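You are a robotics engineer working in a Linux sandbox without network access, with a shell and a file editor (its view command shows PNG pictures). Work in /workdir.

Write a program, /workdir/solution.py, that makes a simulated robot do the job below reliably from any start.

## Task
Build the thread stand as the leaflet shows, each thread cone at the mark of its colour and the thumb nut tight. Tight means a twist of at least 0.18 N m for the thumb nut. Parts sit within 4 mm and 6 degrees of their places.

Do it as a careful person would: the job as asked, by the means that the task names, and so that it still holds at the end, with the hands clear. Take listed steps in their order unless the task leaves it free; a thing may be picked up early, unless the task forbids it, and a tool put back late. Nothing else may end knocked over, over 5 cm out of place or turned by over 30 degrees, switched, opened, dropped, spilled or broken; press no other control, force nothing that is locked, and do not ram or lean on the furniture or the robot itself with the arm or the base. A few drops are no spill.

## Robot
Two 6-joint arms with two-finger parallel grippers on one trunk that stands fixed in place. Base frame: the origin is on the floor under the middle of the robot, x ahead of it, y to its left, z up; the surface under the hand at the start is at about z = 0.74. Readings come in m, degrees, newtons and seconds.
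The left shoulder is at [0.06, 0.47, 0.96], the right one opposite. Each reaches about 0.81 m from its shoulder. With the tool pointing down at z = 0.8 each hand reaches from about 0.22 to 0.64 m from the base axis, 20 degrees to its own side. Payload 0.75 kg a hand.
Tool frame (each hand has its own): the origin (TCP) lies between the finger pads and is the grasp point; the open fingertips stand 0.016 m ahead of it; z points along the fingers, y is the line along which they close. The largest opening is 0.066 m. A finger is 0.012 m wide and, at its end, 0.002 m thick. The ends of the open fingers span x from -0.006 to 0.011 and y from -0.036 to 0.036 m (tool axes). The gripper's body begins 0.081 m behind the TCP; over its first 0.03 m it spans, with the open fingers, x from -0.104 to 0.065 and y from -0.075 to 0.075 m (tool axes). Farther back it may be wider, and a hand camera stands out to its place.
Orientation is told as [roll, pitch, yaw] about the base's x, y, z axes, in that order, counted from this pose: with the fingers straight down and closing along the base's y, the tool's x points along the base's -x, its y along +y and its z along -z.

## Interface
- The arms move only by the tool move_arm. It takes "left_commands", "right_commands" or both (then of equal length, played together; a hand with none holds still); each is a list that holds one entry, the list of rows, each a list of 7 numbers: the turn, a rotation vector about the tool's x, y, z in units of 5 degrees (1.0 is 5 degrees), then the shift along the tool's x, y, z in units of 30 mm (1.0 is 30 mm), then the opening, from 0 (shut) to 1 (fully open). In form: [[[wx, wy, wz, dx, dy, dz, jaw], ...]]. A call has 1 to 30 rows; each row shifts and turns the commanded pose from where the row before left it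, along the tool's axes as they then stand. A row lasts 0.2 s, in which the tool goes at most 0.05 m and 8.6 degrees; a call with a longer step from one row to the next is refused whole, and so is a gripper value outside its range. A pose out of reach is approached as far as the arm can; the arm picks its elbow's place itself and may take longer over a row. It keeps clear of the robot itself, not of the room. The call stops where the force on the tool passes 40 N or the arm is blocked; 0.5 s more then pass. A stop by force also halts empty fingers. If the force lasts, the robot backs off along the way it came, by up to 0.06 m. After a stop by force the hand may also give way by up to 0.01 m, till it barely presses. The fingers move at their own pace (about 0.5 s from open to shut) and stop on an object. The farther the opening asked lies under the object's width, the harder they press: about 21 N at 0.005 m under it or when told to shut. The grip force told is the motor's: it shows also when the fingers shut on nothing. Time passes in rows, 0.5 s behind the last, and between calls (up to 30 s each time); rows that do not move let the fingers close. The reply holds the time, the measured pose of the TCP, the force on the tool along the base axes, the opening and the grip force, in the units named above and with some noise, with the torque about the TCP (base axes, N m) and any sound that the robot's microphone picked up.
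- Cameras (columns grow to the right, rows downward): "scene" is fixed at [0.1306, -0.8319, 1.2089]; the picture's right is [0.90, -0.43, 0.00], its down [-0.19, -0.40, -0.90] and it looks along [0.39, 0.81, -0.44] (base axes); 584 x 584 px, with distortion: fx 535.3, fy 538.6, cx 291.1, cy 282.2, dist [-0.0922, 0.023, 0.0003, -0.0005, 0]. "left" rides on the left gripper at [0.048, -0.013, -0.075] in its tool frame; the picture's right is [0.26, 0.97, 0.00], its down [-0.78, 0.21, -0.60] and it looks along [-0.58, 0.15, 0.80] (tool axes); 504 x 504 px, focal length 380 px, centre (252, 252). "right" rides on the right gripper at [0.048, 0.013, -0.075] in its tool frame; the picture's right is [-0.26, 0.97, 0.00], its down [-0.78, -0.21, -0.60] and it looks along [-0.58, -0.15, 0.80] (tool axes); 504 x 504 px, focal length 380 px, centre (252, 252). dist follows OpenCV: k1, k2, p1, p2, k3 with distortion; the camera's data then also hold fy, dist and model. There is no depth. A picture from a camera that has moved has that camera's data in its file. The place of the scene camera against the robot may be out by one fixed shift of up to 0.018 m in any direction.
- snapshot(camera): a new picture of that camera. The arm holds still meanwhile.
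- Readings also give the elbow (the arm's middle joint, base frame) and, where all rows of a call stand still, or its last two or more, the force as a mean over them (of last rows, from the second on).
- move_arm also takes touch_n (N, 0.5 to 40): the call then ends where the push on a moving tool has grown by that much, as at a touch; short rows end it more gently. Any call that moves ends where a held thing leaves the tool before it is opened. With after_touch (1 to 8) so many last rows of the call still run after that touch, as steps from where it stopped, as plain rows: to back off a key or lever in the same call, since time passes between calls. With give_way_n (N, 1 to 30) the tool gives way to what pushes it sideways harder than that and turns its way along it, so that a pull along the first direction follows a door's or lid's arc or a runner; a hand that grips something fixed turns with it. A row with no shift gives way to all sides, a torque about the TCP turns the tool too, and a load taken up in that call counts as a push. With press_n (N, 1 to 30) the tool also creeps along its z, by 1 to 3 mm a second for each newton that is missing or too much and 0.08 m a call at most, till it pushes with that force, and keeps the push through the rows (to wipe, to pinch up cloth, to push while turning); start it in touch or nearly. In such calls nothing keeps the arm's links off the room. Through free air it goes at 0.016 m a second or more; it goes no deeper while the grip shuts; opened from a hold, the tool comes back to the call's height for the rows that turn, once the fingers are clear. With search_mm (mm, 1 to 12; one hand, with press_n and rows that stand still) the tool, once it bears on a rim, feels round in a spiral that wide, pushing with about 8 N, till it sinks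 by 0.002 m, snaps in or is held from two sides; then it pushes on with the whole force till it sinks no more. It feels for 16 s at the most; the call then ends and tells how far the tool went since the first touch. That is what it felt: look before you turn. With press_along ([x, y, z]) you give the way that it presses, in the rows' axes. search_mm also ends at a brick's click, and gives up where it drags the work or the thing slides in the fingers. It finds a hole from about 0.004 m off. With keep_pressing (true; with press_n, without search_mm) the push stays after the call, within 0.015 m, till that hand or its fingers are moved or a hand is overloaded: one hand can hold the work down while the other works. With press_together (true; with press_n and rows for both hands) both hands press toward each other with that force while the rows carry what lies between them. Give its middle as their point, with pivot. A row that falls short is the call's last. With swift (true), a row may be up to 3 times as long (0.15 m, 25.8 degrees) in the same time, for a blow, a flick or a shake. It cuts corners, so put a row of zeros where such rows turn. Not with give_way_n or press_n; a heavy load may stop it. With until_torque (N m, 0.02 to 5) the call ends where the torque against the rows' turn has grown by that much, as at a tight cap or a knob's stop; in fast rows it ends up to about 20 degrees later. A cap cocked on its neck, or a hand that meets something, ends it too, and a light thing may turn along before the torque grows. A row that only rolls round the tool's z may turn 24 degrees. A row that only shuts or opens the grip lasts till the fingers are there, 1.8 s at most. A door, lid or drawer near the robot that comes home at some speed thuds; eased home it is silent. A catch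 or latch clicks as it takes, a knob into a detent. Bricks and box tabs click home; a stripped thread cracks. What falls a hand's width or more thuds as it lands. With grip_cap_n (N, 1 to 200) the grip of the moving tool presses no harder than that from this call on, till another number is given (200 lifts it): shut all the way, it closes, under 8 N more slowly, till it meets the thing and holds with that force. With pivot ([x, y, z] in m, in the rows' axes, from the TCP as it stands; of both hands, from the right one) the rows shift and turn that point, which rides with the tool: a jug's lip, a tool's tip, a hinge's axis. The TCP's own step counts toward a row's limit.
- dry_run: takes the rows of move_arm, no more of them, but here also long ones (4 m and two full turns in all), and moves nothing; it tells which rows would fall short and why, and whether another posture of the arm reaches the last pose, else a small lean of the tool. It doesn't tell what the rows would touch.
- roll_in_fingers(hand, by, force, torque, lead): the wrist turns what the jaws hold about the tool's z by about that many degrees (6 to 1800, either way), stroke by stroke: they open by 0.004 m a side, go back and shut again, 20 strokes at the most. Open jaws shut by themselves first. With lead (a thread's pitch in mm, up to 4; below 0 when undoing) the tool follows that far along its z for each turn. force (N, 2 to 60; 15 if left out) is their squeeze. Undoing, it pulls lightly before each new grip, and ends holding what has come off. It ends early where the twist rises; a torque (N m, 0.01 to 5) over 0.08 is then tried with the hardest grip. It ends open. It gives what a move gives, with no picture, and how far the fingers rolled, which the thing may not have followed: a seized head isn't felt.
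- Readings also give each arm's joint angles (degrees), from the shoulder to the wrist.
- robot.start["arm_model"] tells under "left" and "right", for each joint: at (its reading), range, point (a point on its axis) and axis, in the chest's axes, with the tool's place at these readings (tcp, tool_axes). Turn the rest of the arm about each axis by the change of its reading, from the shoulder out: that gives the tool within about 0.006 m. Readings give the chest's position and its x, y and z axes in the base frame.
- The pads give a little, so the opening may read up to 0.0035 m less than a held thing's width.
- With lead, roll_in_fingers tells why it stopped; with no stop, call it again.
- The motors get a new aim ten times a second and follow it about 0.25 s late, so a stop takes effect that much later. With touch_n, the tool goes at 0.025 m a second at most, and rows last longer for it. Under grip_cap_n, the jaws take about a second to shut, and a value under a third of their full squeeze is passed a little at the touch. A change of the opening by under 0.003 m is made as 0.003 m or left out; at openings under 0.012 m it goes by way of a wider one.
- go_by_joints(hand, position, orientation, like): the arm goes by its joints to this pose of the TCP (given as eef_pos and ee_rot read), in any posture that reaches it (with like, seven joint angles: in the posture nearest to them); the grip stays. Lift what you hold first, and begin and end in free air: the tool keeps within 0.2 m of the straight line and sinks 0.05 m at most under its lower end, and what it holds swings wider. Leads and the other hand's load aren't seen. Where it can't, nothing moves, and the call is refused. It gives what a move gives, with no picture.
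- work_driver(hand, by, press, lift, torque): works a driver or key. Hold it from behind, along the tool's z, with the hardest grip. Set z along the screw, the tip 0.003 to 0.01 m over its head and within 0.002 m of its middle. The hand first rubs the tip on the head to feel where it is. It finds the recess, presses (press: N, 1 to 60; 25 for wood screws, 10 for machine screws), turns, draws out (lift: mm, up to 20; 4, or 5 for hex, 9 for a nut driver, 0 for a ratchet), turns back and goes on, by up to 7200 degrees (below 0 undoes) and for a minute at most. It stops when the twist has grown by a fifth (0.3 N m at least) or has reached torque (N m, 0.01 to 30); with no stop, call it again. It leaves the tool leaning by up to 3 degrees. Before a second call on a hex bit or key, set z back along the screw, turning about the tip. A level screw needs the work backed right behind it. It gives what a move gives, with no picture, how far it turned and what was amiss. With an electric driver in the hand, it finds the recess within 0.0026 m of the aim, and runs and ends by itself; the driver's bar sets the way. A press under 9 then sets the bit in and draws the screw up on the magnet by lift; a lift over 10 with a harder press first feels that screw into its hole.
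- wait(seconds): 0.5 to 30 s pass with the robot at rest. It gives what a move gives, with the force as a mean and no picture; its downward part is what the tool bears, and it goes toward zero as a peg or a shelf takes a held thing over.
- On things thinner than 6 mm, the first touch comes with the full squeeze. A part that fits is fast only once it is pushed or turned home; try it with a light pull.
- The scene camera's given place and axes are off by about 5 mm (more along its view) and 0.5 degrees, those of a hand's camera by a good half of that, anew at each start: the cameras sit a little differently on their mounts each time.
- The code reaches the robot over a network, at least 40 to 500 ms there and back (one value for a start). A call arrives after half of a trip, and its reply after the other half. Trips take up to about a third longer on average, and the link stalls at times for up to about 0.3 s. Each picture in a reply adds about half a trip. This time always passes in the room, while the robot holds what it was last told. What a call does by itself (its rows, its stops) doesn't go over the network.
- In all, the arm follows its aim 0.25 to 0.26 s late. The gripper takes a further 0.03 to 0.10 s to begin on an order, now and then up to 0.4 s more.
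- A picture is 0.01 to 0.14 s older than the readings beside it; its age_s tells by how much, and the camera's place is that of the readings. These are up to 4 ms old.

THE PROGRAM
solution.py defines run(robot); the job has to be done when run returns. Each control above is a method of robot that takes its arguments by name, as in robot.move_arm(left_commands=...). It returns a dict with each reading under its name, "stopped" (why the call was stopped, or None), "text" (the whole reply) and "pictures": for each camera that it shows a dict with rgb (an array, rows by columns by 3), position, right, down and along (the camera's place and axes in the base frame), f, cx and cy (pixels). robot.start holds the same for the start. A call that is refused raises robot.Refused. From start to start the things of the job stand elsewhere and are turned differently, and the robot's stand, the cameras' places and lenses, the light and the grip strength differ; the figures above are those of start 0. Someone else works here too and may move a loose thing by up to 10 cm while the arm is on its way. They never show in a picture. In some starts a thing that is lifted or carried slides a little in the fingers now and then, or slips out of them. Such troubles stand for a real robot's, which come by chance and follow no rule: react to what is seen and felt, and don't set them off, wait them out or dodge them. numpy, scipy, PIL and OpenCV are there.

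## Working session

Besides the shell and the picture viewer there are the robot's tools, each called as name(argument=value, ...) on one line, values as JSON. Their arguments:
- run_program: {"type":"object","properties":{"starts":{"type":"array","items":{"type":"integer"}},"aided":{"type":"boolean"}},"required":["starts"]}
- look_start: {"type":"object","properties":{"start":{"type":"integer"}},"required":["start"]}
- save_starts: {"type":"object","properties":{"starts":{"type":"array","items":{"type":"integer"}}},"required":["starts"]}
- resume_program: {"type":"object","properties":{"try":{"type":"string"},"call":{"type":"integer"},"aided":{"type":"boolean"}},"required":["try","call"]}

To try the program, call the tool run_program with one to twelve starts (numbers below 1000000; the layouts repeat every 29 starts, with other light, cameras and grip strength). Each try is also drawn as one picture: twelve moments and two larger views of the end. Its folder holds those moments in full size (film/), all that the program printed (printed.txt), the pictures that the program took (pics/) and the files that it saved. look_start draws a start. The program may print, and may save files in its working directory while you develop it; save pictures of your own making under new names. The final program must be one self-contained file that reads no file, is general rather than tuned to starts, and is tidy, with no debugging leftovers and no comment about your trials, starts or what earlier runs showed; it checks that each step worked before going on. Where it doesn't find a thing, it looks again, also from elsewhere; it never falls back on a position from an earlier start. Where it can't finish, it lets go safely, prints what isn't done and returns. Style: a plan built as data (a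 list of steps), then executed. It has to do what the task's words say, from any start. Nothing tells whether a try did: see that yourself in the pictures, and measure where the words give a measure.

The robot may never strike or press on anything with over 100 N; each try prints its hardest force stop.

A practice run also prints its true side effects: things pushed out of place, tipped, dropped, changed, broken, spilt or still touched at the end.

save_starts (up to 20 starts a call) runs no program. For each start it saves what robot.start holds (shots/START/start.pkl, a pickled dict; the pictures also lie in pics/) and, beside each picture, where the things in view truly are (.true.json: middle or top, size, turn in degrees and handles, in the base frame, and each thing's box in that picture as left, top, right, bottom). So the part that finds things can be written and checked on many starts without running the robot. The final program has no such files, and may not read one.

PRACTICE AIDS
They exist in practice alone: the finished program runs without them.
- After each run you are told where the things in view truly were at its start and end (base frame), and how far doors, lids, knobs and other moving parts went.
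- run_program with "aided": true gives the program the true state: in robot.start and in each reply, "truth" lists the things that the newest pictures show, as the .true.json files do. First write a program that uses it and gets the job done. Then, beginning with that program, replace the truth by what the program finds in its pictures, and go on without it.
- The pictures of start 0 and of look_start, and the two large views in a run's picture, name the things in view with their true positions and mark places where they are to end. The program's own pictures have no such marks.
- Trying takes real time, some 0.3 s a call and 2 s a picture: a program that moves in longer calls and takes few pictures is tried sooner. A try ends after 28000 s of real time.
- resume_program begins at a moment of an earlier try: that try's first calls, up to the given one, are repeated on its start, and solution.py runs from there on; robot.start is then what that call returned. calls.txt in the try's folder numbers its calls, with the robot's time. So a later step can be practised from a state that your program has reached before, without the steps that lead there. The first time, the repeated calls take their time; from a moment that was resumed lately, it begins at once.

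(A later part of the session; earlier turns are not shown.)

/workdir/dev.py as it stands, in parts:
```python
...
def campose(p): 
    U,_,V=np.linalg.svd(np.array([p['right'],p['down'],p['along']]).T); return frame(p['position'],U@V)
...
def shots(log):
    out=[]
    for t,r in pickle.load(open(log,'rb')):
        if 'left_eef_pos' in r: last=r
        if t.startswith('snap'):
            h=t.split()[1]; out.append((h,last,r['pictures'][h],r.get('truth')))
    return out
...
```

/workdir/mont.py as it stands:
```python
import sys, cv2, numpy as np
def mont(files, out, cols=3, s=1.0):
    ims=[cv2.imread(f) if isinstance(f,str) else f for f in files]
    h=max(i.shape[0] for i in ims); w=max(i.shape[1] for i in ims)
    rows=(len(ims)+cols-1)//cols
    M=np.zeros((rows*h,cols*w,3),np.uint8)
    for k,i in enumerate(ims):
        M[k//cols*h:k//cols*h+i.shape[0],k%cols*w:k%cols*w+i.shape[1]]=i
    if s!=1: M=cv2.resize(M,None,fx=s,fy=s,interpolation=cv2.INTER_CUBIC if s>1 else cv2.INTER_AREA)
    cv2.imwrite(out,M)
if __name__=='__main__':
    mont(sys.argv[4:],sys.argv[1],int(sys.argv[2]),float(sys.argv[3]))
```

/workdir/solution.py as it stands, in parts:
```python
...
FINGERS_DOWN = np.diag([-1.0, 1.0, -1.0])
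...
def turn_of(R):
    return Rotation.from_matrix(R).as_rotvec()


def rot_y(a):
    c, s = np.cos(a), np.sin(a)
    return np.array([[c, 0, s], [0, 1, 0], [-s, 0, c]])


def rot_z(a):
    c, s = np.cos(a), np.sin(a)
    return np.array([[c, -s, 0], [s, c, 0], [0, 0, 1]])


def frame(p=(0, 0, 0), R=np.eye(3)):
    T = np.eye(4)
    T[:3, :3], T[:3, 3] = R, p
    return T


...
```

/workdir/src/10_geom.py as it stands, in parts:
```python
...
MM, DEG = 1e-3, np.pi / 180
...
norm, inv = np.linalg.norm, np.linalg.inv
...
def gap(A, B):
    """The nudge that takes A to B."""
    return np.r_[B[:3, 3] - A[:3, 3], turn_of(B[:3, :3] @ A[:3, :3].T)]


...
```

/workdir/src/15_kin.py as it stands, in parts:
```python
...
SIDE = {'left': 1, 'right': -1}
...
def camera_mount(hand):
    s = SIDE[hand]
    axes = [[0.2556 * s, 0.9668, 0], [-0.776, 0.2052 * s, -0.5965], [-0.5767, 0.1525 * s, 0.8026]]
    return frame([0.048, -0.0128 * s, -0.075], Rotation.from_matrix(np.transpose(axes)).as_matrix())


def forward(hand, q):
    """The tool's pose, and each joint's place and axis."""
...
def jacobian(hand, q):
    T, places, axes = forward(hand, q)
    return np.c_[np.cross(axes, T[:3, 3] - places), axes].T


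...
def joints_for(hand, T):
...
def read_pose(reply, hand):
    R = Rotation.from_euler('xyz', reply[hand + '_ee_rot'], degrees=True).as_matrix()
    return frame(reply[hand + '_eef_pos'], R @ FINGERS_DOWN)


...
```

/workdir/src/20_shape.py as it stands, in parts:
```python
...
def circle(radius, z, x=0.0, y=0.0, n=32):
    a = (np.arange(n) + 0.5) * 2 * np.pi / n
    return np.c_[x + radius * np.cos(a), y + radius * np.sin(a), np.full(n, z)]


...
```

```bash
cd /workdir; cat > t6.py <<'EOF'
from dev import *
def grav(h,q):
    T,P,A=forward(h,q)
    pts=[(P[1]+P[2])/2,(P[2]+P[4])/2,P[4]+.07*T[:3,2]]; ms=[.9,.9,1.1]; first=[1,2,4]
    return np.array([sum(A[j]@np.cross(c-P[j],[0,0,-9.81*m]) for c,m,f in zip(pts,ms,first) if f>=j or (j==3 and f==4)) for j in range(6)])
for st in (0,8,9):
  L=pickle.load(open(f'runs/010_start{st}/log.pkl','rb'))
  for h in SIDE:
    A=np.array([G[h] for _,G,r in L]); Q=np.array([joints_for(h,read_pose(r,h)) for _,G,r in L]); lag=(A-Q)/DEG; dq=np.diff(Q,axis=0,prepend=Q[:1])/DEG
    g=np.array([grav(h,q) for q in Q]); tau=np.array([jacobian(h,q).T@np.r_[r[h+'_force'],r[h+'_torque']] for q,(_,_,r) in zip(Q,L)])
    print(st,h)
    for j in range(6):
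        m=abs(dq[:,j])>.25; s=np.sign(dq[:,j]); X=np.c_[s*0+1,s,g[:,j],s*abs(g[:,j])]
        c=np.linalg.lstsq(X[m],lag[m,j],rcond=1e-3)[0]; k=np.linalg.lstsq(np.c_[s*0+1,lag[:,j],g[:,j]],tau[:,j],rcond=1e-3)[0]
        big=np.array([t=='big' for t,_,_ in L]); e=(lag[:,j]-X@c)*s
        if st!=9 or j<3: print('  j%d'%(j+1),c,'rms %.2f big %.2f'%(e[m].std(),e[m&big].mean()),'g %.1f'%g[:,j].mean(),'| tau',k,'rms %.2f'%(tau[:,j]-np.c_[s*0+1,lag[:,j],g[:,j]]@k).std())
  if st==0:
    import matplotlib; matplotlib.use('Agg'); import matplotlib.pyplot as plt
    f,ax=plt.subplots(2,3,figsize=(14,7))
    for j,a in enumerate(ax.ravel()): a.scatter(np.clip(dq[:,j],-3,3),lag[:,j],c=g[:,j],s=10); a.grid()
    plt.tight_layout(); plt.savefig('v/a.png',dpi=80)
EOF
python t6.py
```

```text
0 left
  j1 [-0.078  0.292  0.     0.   ] rms 0.12 big -0.01 g 0.0 | tau [-0.058 -0.949  0.   ] rms 0.34
  j2 [ 0.226  0.279 -0.175  0.04 ] rms 0.26 big 0.09 g 6.8 | tau [-1.02  -0.955  0.063] rms 0.76
  j3 [ 1.04   0.261 -0.34   0.01 ] rms 0.26 big 0.30 g 4.6 | tau [-3.149 -3.971  0.251] rms 1.16
  j4 [ 0.091  0.096 -0.892 -0.192] rms 0.20 big 0.12 g 0.1 | tau [ 0.049 -0.194 -0.04 ] rms 0.16
  j5 [ 0.155  0.035 -0.913  0.276] rms 0.22 big 0.15 g 0.2 | tau [-0.224 -0.182  1.02 ] rms 1.13
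  j6 [-0.049  0.222  0.     0.   ] rms 0.25 big 0.20 g 0.0 | tau [-0.014 -0.206  0.   ] rms 0.06
0 right
  j1 [-0.15   0.261  0.     0.   ] rms 0.14 big 0.03 g 0.0 | tau [-0.105 -0.879  0.   ] rms 0.27
  j2 [ 0.008  0.082 -0.114  0.07 ] rms 0.16 big 0.12 g 6.1 | tau [ 0.159 -1.061 -0.078] rms 0.86
  j3 [ 0.303  1.157 -0.2   -0.171] rms 0.23 big 0.11 g 4.6 | tau [ 5.23  -3.742 -1.598] rms 1.05
  j4 [ 0.129  0.126 -1.12  -0.085] rms 0.19 big -0.02 g -0.0 | tau [ 0.012 -0.203 -0.402] rms 0.16
  j5 [-0.02   0.054 -0.648  0.009] rms 0.24 big 0.08 g 0.2 | tau [ 0.238  0.428 -0.56 ] rms 1.11
  j6 [-0.269  0.166  0.     0.   ] rms 0.26 big 0.07 g 0.0 | tau [-0.04  -0.091  0.   ] rms 0.06Traceback (most recent call last):
  File "/workdir/t6.py", line 18, in <module>
    import matplotlib; matplotlib.use('Agg'); import matplotlib.pyplot as plt
    ^^^^^^^^^^^^^^^^^
ModuleNotFoundError: No module named 'matplotlib'
```

```bash
cd /workdir; cat >> dev.py <<'EOF'
def plot(series,xl,yl,w=440,h=300,title='',line=False):
    im=np.full((h,w,3),255,np.uint8); f=lambda x,y:(int((x-xl[0])/(xl[1]-xl[0])*(w-1)),int((yl[1]-y)/(yl[1]-yl[0])*(h-1)))
    st=10**np.floor(np.log10((yl[1]-yl[0])/2.5)); st*=5 if (yl[1]-yl[0])/st>14 else 1
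    for y in np.arange(np.ceil(yl[0]/st)*st,yl[1],st): cv2.line(im,f(xl[0],y),f(xl[1],y),(215,)*3); cv2.putText(im,'%g'%round(y,3),f(xl[0],y),0,.35,(90,)*3)
    cv2.line(im,f(0,yl[0]),f(0,yl[1]),(215,)*3); cv2.putText(im,title,(40,14),0,.5,(0,0,0))
    for k,(x,y) in enumerate(series):
        c=[(0,0,220),(220,0,0),(0,150,0),(0,150,220),(200,0,200),(0,0,0)][k%6]; P=[f(a,b) for a,b in zip(x,y)]
        for p in P: cv2.circle(im,p,2,c,-1)
        if line: cv2.polylines(im,[np.int32(P)],False,c,1)
    return im
EOF
cat > t6.py <<'EOF'
from dev import *
L=pickle.load(open(f'runs/010_start0/log.pkl','rb')); h='right'
A=np.array([G[h] for _,G,r in L]); Q=np.array([joints_for(h,read_pose(r,h)) for _,G,r in L]); lag=(A-Q)/DEG; dq=np.diff(Q,axis=0,prepend=Q[:1])/DEG
big=np.array([t=='big' for t,_,_ in L]); ramp_=np.array([t=='ramp' for t,_,_ in L])
ims=[plot([(np.clip(dq[m,j],-3,3),lag[m,j]) for m in (big,ramp_,~big&~ramp_)],(-3.3,3.3),(-2,1.2),title='j%d'%(j+1)) for j in range(6)]
mont(ims,'v/a.png',3,1)
for i in range(13,39): print(str(L[i][0])[:4].ljust(4),((A[i]-A[i-1])/DEG).round(1),dq[i].round(2),lag[i].round(2))
EOF
python t6.py
```

```text
big  [ -7.6  -1.4   0.8  21.7   4.9 -74.4] [ -7.09  -0.53   0.14  21.66   4.88 -74.21] [-0.48 -1.14 -0.32  0.35  0.16 -0.5 ]
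2    [-0.9 -1.4 -1.4 -1.6 -3.1 -0.5] [-1.19 -1.6  -0.51 -0.99 -2.87 -0.94] [-0.16 -0.94 -1.16 -0.31 -0.11 -0.08]
1    [ 1.9 -1.   1.  -1.   0.4 -2. ] [ 1.48 -0.79 -0.24 -1.28  0.5  -1.72] [ 0.23 -1.2   0.04  0.01 -0.25 -0.33]
0.5  [-0.4 -0.  -0.1  0.4  0.4 -0.3] [ 0.   -0.14  0.11  0.24  0.31 -0.62] [-0.14 -1.08 -0.16  0.13 -0.17 -0.04]
0.3  [ 0.4 -0.2  0.2 -0.1  0.6 -0. ] [ 0.06 -0.35  0.26 -0.05  0.64  0.06] [ 0.2  -0.97 -0.26  0.05 -0.19 -0.11]
0.2  [-0.3  0.1 -0.2  0.3 -0.1  0.2] [ 0.02  0.01  0.02  0.   -0.43  0.33] [-0.14 -0.84 -0.46  0.39  0.18 -0.22]
ramp [ 2.  2.  2.  2. -2.  2.] [ 1.78  1.26  1.77  2.   -1.79  1.9 ] [ 0.08 -0.1  -0.23  0.39 -0.03 -0.12]
ramp [ 0.1  0.1  0.1  0.1 -0.1  0.1] [ 0.04  0.22  0.16  0.2  -0.25 -0.04] [ 0.14 -0.22 -0.29  0.29  0.13  0.03]
ramp [ 0.1  0.1  0.1  0.1 -0.1  0.1] [-0.02  0.    0.18  0.1   0.02 -0.02] [ 0.26 -0.12 -0.38  0.29  0.01  0.14]
ramp [ 0.1  0.1  0.1  0.1 -0.1  0.1] [ 0.35  0.16 -0.05 -0.08  0.11  0.36] [ 0.01 -0.18 -0.22  0.47 -0.2  -0.12]
ramp [ 0.1  0.1  0.1  0.1 -0.1  0.1] [ 0.05 -0.01  0.03 -0.01 -0.03  0.05] [ 0.06 -0.07 -0.16  0.59 -0.27 -0.07]
ramp [ 0.2  0.2  0.2  0.2 -0.2  0.2] [ 0.    0.32  0.07  0.44 -0.07  0.24] [ 0.26 -0.19 -0.03  0.34 -0.4  -0.12]
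ramp [ 0.2  0.2  0.2  0.2 -0.2  0.2] [ 0.44  0.13  0.18 -0.07 -0.24  0.41] [ 0.02 -0.12 -0.    0.61 -0.36 -0.33]
big  [-26.7   8.7 -12.5  -0.1 -13.9  22.8] [-26.25   8.7  -11.54   0.07 -13.9   22.94] [-0.45 -0.12 -0.96  0.4  -0.41 -0.46]
2    [ 0.2 -2.5  2.3  1.6 -2.2 -1.8] [-0.04 -1.45  1.54  1.89 -2.23 -1.75] [-0.16 -1.2  -0.22  0.13 -0.39 -0.47]
1    [-2.   0.3  0.9 -0.2 -0.7  0.6] [-1.74 -0.06  0.67 -0.39 -0.42  0.46] [-0.46 -0.83 -0.03  0.34 -0.68 -0.37]
0.5  [-0.3  0.5 -0.4  0.7  0.2 -0.9] [-0.07 -0.03  0.08  0.19 -0.22 -0.05] [-0.69 -0.33 -0.53  0.81 -0.31 -1.18]
0.3  [ 0.2  0.1  0.1 -0.3  0.4  0.4] [-0.02  0.02  0.12  0.32 -0.07 -0.39] [-0.44 -0.24 -0.57  0.19  0.12 -0.38]
0.2  [ 0.1 -0.1 -0.4  0.2 -0.1 -0.1] [-0.02  0.02 -0.21 -0.16  0.48  0.06] [-0.31 -0.38 -0.72  0.58 -0.49 -0.54]
ramp [ 2.  2.  2. -2.  2.  2.] [ 1.57  1.57  1.65 -1.71  1.38  1.7 ] [ 0.12  0.04 -0.37  0.29  0.13 -0.24]
ramp [ 0.1  0.1  0.1 -0.1  0.1  0.1] [ 0.02  0.22  0.16 -0.01  0.34  0.  ] [ 0.2  -0.08 -0.43  0.2  -0.11 -0.14]
ramp [ 0.1  0.1  0.1 -0.1  0.1  0.1] [ 0.04  0.    0.13 -0.05 -0.05  0.07] [ 0.26  0.02 -0.46  0.16  0.03 -0.1 ]
ramp [ 0.1  0.1  0.1 -0.1  0.1  0.1] [ 0.08  0.21  0.08 -0.01  0.45 -0.02] [ 0.27 -0.09 -0.44  0.07 -0.31  0.02]
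ramp [ 0.1  0.1  0.1 -0.1  0.1  0.1] [ 0.11  0.2  -0.01  0.05 -0.08 -0.14] [ 0.26 -0.19 -0.33 -0.09 -0.13  0.26]
ramp [ 0.2  0.2  0.2 -0.2  0.2  0.2] [ 0.13  0.22  0.09 -0.37  0.12  0.47] [ 0.33 -0.21 -0.22  0.08 -0.06 -0.01]
ramp [ 0.2  0.2  0.2 -0.2  0.2  0.2] [ 0.27  0.18  0.14 -0.22  0.26  0.3 ] [ 0.26 -0.19 -0.17  0.1  -0.11 -0.12]
```

View /workdir/v/a.png

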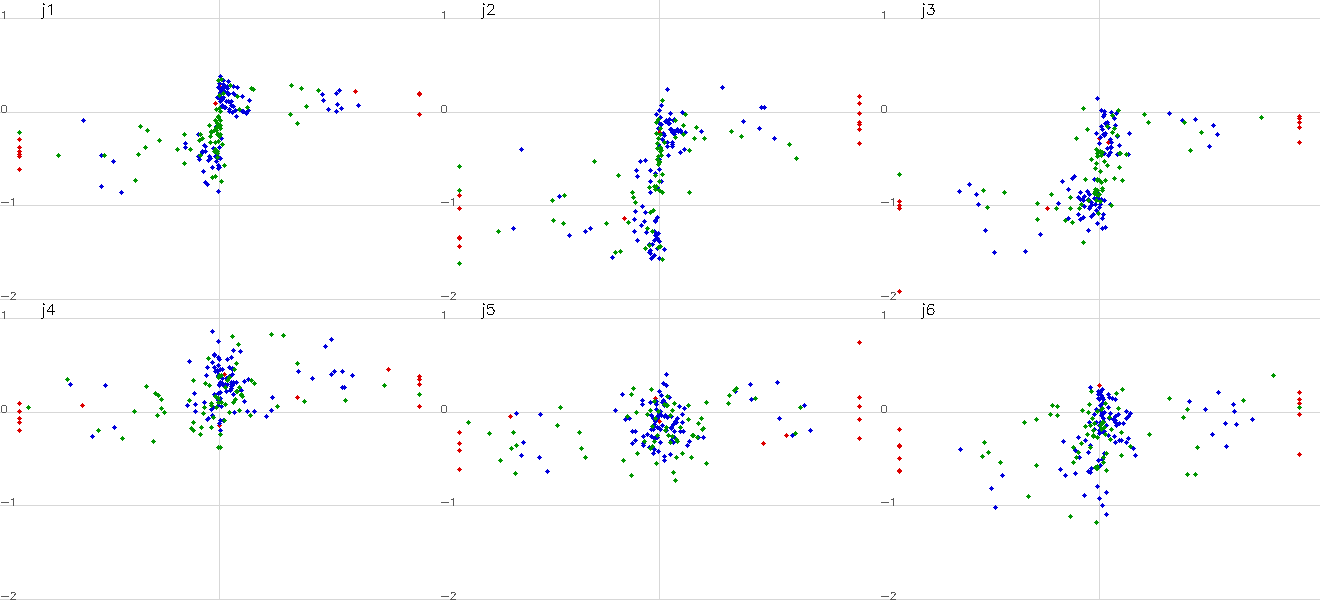

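```bash
cd /workdir; cat > t7.py <<'EOF'
from dev import *
for st in (0,9):
  S=shots(f'runs/008_start{st}/log.pkl')
  for hh in SIDE:
    E=[];Qe=[]
    for h,r,p,_ in S:
        if h!=hh: continue
        T=campose(p)@inv(camera_mount(h)); E.append(gap(T,read_pose(r,h))/[MM,MM,MM,DEG,DEG,DEG])
        q=np.delete(r[h+'_joint angles'],2)*([-1,1,1,-1,1,-1] if h=='left' else 1); Qe.append(q-joints_for(h,T)/DEG)
    print(st,hh,'pose-cam',np.mean(E,0),np.std(E,0),'\n     q-IK',np.mean(Qe,0),np.std(Qe,0))
# idle arm: steadiness
S=shots('runs/008_start0/log.pkl')[:28]
print(np.std([r['left_eef_pos'] for _,r,_,_ in S],0)*1000,np.std([r['left_ee_rot'] for _,r,_,_ in S],0),np.std([r['left_joint angles'] for _,r,_,_ in S],0),np.std([r['left_force'] for _,r,_,_ in S],0),np.std([r['left_torque'] for _,r,_,_ in S],0))
print([r['left_ee_rot'] for _,r,_,_ in S][::3])
L=pickle.load(open(f'runs/010_start0/log.pkl','rb')); h='right'
A=np.array([G[h] for _,G,r in L]); Q=np.array([np.delete(r[h+'_joint angles'],2) for _,G,r in L])*DEG; lag=(A-Q)/DEG; dq=np.diff(Q,axis=0,prepend=Q[:1])/DEG
for i in range(13,39): print(str(L[i][0])[:4].ljust(4),((A[i]-A[i-1])/DEG).round(1),dq[i].round(2),lag[i].round(2))
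EOF
python t7.py
```

```text
0 left pose-cam [-0.175 -0.065  0.066  0.022 -0.036 -0.022] [0.312 0.206 0.206 0.057 0.053 0.067] 
     q-IK [-0.049 -0.013  0.018  0.074  0.019 -0.045] [0.05  0.078 0.155 0.137 0.128 0.142]
0 right pose-cam [-0.471 -0.025  0.417  0.003 -0.041  0.011] [0.211 0.227 0.192 0.042 0.059 0.06 ] 
     q-IK [ 0.061 -0.075  0.035 -0.061  0.05   0.025] [0.044 0.061 0.107 0.107 0.106 0.114]
9 left pose-cam [-0.199 -0.286 -0.282  0.026  0.019  0.052] [0.418 0.335 0.566 0.103 0.14  0.124] 
     q-IK [-0.04   0.033 -0.043 -0.02   0.014 -0.063] [0.046 0.113 0.196 0.279 0.181 0.278]
9 right pose-cam [-0.381 -0.581  0.274 -0.019  0.019  0.067] [0.544 0.392 0.331 0.078 0.12  0.119] 
     q-IK [-0.011 -0.136  0.166  0.023  0.011 -0.134] [0.03  0.099 0.193 0.171 0.143 0.133]
[0.327 0.208 0.129] [0.041 0.041 0.047] [0.072 0.077 0.    0.091 0.038 0.041 0.049] [1.333 0.418 0.601] [0.024 0.038 0.023]
[[-0.1, -0.1, 0.1], [-0.1, -0.1, 0.1], [-0.2, -0.1, 0.1], [-0.2, -0.1, 0.2], [-0.2, -0.1, 0.2], [-0.2, -0.1, 0.2], [-0.2, -0.1, 0.2], [-0.2, -0.1, 0.2], [-0.2, -0.2, 0.2], [-0.2, -0.2, 0.2]]
big  [ -7.6  -1.4   0.8  21.7   4.9 -74.4] [ -7.1  -0.5   0.   21.6   5.  -74.3] [-0.44 -1.17 -0.21  0.36  0.06 -0.4 ]
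2    [-0.9 -1.4 -1.4 -1.6 -3.1 -0.5] [-1.2 -1.6 -0.5 -1.  -2.8 -0.9] [-0.11 -0.98 -1.07 -0.28 -0.28 -0.03]
1    [ 1.9 -1.   1.  -1.   0.4 -2. ] [ 1.5 -0.9 -0.1 -1.3  0.4 -1.6] [ 0.26 -1.13  0.    0.07 -0.33 -0.39]
0.5  [-0.4 -0.  -0.1  0.4  0.4 -0.3] [ 0.   0.   0.   0.3  0.3 -0.7] [-0.11 -1.15 -0.08  0.13 -0.23 -0.03]
0.3  [ 0.4 -0.2  0.2 -0.1  0.6 -0. ] [ 0.1 -0.4  0.3 -0.1  0.7  0. ] [ 0.19 -0.99 -0.21  0.09 -0.31 -0.04]
0.2  [-0.3  0.1 -0.2  0.3 -0.1  0.2] [ 0.   0.   0.   0.  -0.4  0.3] [-0.13 -0.86 -0.39  0.44  0.04 -0.12]
ramp [ 2.  2.  2.  2. -2.  2.] [ 1.8  1.2  1.8  2.  -1.9  2. ] [ 0.07 -0.06 -0.19  0.44 -0.06 -0.12]
ramp [ 0.1  0.1  0.1  0.1 -0.1  0.1] [ 0.   0.3  0.1  0.2 -0.2  0. ] [ 0.17 -0.26 -0.19  0.34  0.04 -0.02]
ramp [ 0.1  0.1  0.1  0.1 -0.1  0.1] [0.1 0.  0.2 0.1 0.  0. ] [ 0.17 -0.16 -0.29  0.34 -0.06  0.08]
ramp [ 0.1  0.1  0.1  0.1 -0.1  0.1] [0.2 0.1 0.1 0.  0.  0.2] [ 0.07 -0.16 -0.29  0.44 -0.16 -0.02]
ramp [ 0.1  0.1  0.1  0.1 -0.1  0.1] [0.1 0.  0.  0.  0.  0. ] [ 0.07 -0.06 -0.19  0.54 -0.26  0.08]
ramp [ 0.2  0.2  0.2  0.2 -0.2  0.2] [ 0.   0.3  0.1  0.4 -0.1  0.3] [ 0.27 -0.16 -0.09  0.34 -0.36 -0.02]
ramp [ 0.2  0.2  0.2  0.2 -0.2  0.2] [ 0.4  0.2  0.1  0.  -0.2  0.4] [ 0.07 -0.16  0.01  0.54 -0.36 -0.22]
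big  [-26.7   8.7 -12.5  -0.1 -13.9  22.8] [-26.2   8.6 -11.5   0.1 -13.9  22.9] [-0.44 -0.05 -0.99  0.3  -0.41 -0.31]
2    [ 0.2 -2.5  2.3  1.6 -2.2 -1.8] [ 0.  -1.4  1.5  1.7 -2.2 -1.5] [-0.2  -1.18 -0.22  0.22 -0.42 -0.58]
1    [-2.   0.3  0.9 -0.2 -0.7  0.6] [-1.8  0.   0.6 -0.3 -0.4  0.3] [-0.43 -0.87  0.05  0.34 -0.73 -0.32]
0.5  [-0.3  0.5 -0.4  0.7  0.2 -0.9] [-0.1  0.   0.1  0.2 -0.2  0. ] [-0.62 -0.41 -0.47  0.8  -0.38 -1.18]
0.3  [ 0.2  0.1  0.1 -0.3  0.4  0.4] [ 0.   0.   0.1  0.4 -0.1 -0.5] [-0.4  -0.29 -0.49  0.11  0.08 -0.27]
0.2  [ 0.1 -0.1 -0.4  0.2 -0.1 -0.1] [ 0.   0.  -0.2 -0.2  0.5  0.1] [-0.29 -0.41 -0.65  0.53 -0.54 -0.47]
ramp [ 2.  2.  2. -2.  2.  2.] [ 1.6  1.6  1.7 -1.8  1.4  1.8] [ 0.11 -0.01 -0.35  0.33  0.06 -0.27]
ramp [ 0.1  0.1  0.1 -0.1  0.1  0.1] [ 0.   0.2  0.1 -0.1  0.3  0. ] [ 0.21 -0.11 -0.35  0.33 -0.14 -0.17]
ramp [ 0.1  0.1  0.1 -0.1  0.1  0.1] [0.  0.  0.2 0.  0.  0. ] [ 0.31 -0.01 -0.45  0.23 -0.04 -0.07]
ramp [ 0.1  0.1  0.1 -0.1  0.1  0.1] [0.1 0.2 0.1 0.  0.4 0. ] [ 0.31 -0.11 -0.45  0.13 -0.34  0.03]
ramp [ 0.1  0.1  0.1 -0.1  0.1  0.1] [ 0.2  0.2  0.   0.  -0.1  0. ] [ 0.21 -0.21 -0.35  0.03 -0.14  0.13]
ramp [ 0.2  0.2  0.2 -0.2  0.2  0.2] [ 0.1  0.2  0.1 -0.4  0.1  0.5] [ 0.31 -0.21 -0.25  0.23 -0.04 -0.17]
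ramp [ 0.2  0.2  0.2 -0.2  0.2  0.2] [0.2 0.2 0.1 0.  0.3 0. ] [ 0.31 -0.21 -0.15  0.03 -0.14  0.03]
```

```bash
cd /workdir; cat > e8.py <<'EOF'
import pickle
def rows_to(T0,Ts,jaw):
    rows=[]
    for T in Ts:
        d=inv(T0)@T; rows.append([*map(float,turn_of(d[:3,:3])/(5*DEG)),*map(float,d[:3,3]/.03),jaw]); T0=T
    return rows
def run(robot):
    rng=np.random.default_rng(2); L=[]; h='right'
    T=frame([.42,-.25,.98],rot_z(.5)@rot_y(-.3)@FINGERS_DOWN); Q=joints_for(h,T)
    rpy=Rotation.from_matrix(T[:3,:3]@FINGERS_DOWN).as_euler('xyz',degrees=True)
    r=robot.go_by_joints(hand=h,position=list(T[:3,3]),orientation=list(rpy),like=[float(a) for a in np.insert(Q/DEG,2,0)])
    def note(tag,r): L.append((tag,Q.copy(),r))
    def go(d,tag,pad=0):
        nonlocal Q
        G=Q+np.array(d)*DEG
        r=robot.move_arm(right_commands=[rows_to(forward(h,Q)[0],[forward(h,G)[0]]*(1+pad),1.)]); Q=G; note(tag,r)
    note('j',r)
    for k in range(3): note('w',robot.wait(seconds=1))
    for k in range(6): go([0]*6,'zero')
    for k in range(8):
        go(rng.normal(0,.5,6),'rand')
        note('w',robot.wait(seconds=.5)); note('w',robot.wait(seconds=2))
    for k in range(8):
        go(rng.normal(0,.5,6),'pad',4); note('w',robot.wait(seconds=2))
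    for k in range(12): go([0,0,0,0,.1,0],'j5',3)
    for k in range(12): go([0,0,0,0,-.1,0],'j5',3)
    pickle.dump(L,open('log.pkl','wb'))
EOF
cat src/*.py e8.py > solution.py
```

```text
(no output)
```

run_program(starts=[0])

```text
start 0: the program ran to its end; ended at 112 s after 74 calls; force stops 0; side effects: none; picture: runs/011_start0/film.png
truly, at the start (base frame, m): thread stand base middle [0.404, 0.038, 0.768], turned -89.0 degrees; spool pin middle [0.5, -0.165, 0.796], turned -90.0 degrees; spool plate middle [0.313, -0.411, 0.744], turned 128.0 degrees; cone holder middle [0.342, 0.342, 0.759], turned -32.0 degrees; blue thread cone middle [0.432, 0.348, 0.795], turned -121.0 degrees; spool pin middle [0.5, -0.2, 0.796], turned -90.0 degrees; spool plate middle [0.336, -0.177, 0.744], turned -97.0 degrees; cone holder middle [0.276, 0.436, 0.759], turned -101.0 degrees; orange thread cone middle [0.668, 0.305, 0.795], turned 2.0 degrees; spool pin middle [0.5, -0.235, 0.796], turned -90.0 degrees; spool plate middle [0.328, -0.287, 0.744], turned 110.0 degrees; cone holder middle [0.501, 0.436, 0.759], turned 113.0 degrees; red thread cone middle [0.452, 0.25, 0.795], turned -112.0 degrees; spool pin middle [0.5, -0.27, 0.796], turned -90.0 degrees; spool plate middle [0.687, -0.333, 0.744], turned -16.0 degrees; cone holder middle [0.252, 0.374, 0.759], turned 54.0 degrees
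truly, at the end (base frame, m): thread stand base middle [0.404, 0.038, 0.768], turned -89.0 degrees; spool pin middle [0.5, -0.165, 0.796], turned -90.0 degrees; spool plate middle [0.313, -0.411, 0.744], turned 128.0 degrees; cone holder middle [0.342, 0.342, 0.759], turned -32.0 degrees; blue thread cone middle [0.432, 0.348, 0.795], turned -121.0 degrees; spool pin middle [0.5, -0.2, 0.796], turned -90.0 degrees; spool plate middle [0.336, -0.177, 0.744], turned -97.0 degrees; cone holder middle [0.276, 0.436, 0.759], turned -101.0 degrees; orange thread cone middle [0.668, 0.305, 0.795], turned 2.0 degrees; spool pin middle [0.5, -0.235, 0.796], turned -90.0 degrees; spool plate middle [0.328, -0.287, 0.744], turned 110.0 degrees; cone holder middle [0.501, 0.436, 0.759], turned 113.0 degrees; red thread cone middle [0.452, 0.25, 0.795], turned -112.0 degrees; spool pin middle [0.5, -0.27, 0.796], turned -90.0 degrees; spool plate middle [0.687, -0.333, 0.744], turned -16.0 degrees; cone holder middle [0.252, 0.374, 0.759], turned 54.0 degrees
```

```bash
cd /workdir; cat > t8.py <<'EOF'
from dev import *
np.set_printoptions(formatter={'float':lambda x:'%5.2f'%x})
L=pickle.load(open(f'runs/011_start0/log.pkl','rb')); h='right'
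A=np.array([G for _,G,r in L]); Q=np.array([joints_for(h,read_pose(r,h)) for _,G,r in L]); lag=(A-Q)/DEG; dq=np.diff(Q,axis=0,prepend=Q[:1])/DEG
for i in [*range(0,25),*range(34,44)]: print(str(L[i][0])[:4].ljust(4),'%5.1f'%L[i][2]['t'],((A[i]-A[i-1])/DEG) if L[i][0] in('rand','pad') else '',lag[i])
print(lag[50:,4]); print(lag[50:,3]); print(lag[50:,2])
EOF
python t8.py
```

```text
j      1.8  [-0.20 -1.50 -0.09  0.05 -0.20 -0.58]
w      3.4  [-0.19 -1.40 -0.24  0.06 -0.05 -0.58]
w      4.9  [-0.19 -1.38 -0.27  0.06 -0.04 -0.57]
w      6.5  [-0.17 -1.34 -0.29  0.02 -0.05 -0.44]
zero   7.2  [-0.16 -1.32 -0.33  0.02 -0.05 -0.43]
zero   8.0  [-0.16 -1.32 -0.33  0.02 -0.05 -0.43]
zero   8.8  [-0.13 -1.31 -0.32  0.01 -0.06 -0.39]
zero   9.5  [-0.13 -1.30 -0.31  0.01 -0.08 -0.39]
zero  10.3  [-0.11 -1.30 -0.32  0.00 -0.08 -0.38]
zero  11.1  [-0.12 -1.28 -0.34  0.01 -0.07 -0.39]
rand  11.8 [ 0.09 -0.26 -0.21 -1.22  0.90  0.57] [-0.04 -1.44 -0.59 -0.20  0.01  0.01]
w     12.9  [-0.04 -1.43 -0.57 -0.20 -0.02  0.01]
w     15.4  [-0.03 -1.38 -0.57 -0.20  0.03  0.02]
rand  16.2 [-0.16  0.39  0.14 -0.28  0.49 -0.16] [-0.21 -0.95 -0.47  0.01  0.20 -0.11]
w     17.3  [-0.24 -0.99 -0.40  0.12  0.06 -0.20]
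w     19.8  [-0.21 -0.97 -0.43  0.11  0.07 -0.17]
rand  20.6 [-0.16 -0.40  0.23 -0.05  0.27 -0.30] [-0.35 -1.41 -0.20  0.04  0.18 -0.43]
w     21.6  [-0.34 -1.38 -0.23  0.04  0.18 -0.42]
w     24.2  [-0.32 -1.32 -0.31  0.03  0.20 -0.40]
rand  25.0 [ 0.06 -0.45  0.42  0.09  0.17  0.21] [-0.25 -1.36 -0.24  0.12  0.30 -0.18]
w     26.0  [-0.25 -1.30 -0.33  0.12  0.34 -0.18]
w     28.6  [-0.24 -1.25 -0.41  0.12  0.37 -0.18]
rand  29.3 [-0.51  0.39  1.03 -0.82 -0.86 -0.75] [-0.30 -0.86 -0.23 -0.32 -0.03 -0.04]
w     30.4  [-0.26 -0.83 -0.26 -0.12 -0.04 -0.02]
w     32.9  [-0.25 -0.84 -0.24 -0.13 -0.14  0.01]
pad   47.6 [-0.94  0.56  0.52 -0.71  0.08  0.61] [-0.03 -0.36 -0.32 -0.38  0.02  0.46]
w     50.2  [-0.01 -0.33 -0.44 -0.38  0.11  0.48]
pad   51.8 [ 0.04  0.50  1.19  0.14 -0.14 -0.39] [ 0.01 -0.29 -0.39 -0.14 -0.04  0.09]
w     54.3  [ 0.00 -0.28 -0.49 -0.13  0.04  0.08]
pad   55.9 [ 0.32 -0.10 -0.09 -0.05  0.32 -0.53] [ 0.34 -0.40 -0.56 -0.22  0.27 -0.32]
w     58.4  [ 0.35 -0.43 -0.50 -0.24  0.15 -0.30]
pad   60.0 [-0.76 -1.22  0.60  0.04  0.76 -0.00] [-0.25 -1.27 -0.38 -0.21  0.31 -0.02]
w     62.5  [-0.26 -1.27 -0.38 -0.10  0.21 -0.08]
pad   64.1 [-0.37  0.24 -0.04 -0.63 -0.44  0.88] [-0.42 -0.99 -0.44  0.03 -0.22  0.21]
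w     66.7  [-0.40 -0.97 -0.45  0.02 -0.23  0.24]
[ 0.02 -0.08 -0.03  0.05  0.15  0.24  0.26  0.33 -0.11  0.07  0.13  0.21  0.06 -0.08 -0.07 -0.20 -0.32 -0.12 -0.24 -0.23 -0.02 -0.03 -0.15 -0.25]
[-0.32 -0.12 -0.12 -0.12 -0.12 -0.14  0.11  0.11  0.18  0.20  0.07  0.07  0.07  0.07  0.08  0.08  0.08  0.12  0.12  0.13  0.15  0.16  0.16  0.16]
[-0.62 -0.66 -0.61 -0.58 -0.57 -0.59 -0.64 -0.61 -0.59 -0.61 -0.56 -0.51 -0.53 -0.49 -0.55 -0.51 -0.50 -0.45 -0.42 -0.50 -0.46 -0.44 -0.43 -0.43]
```

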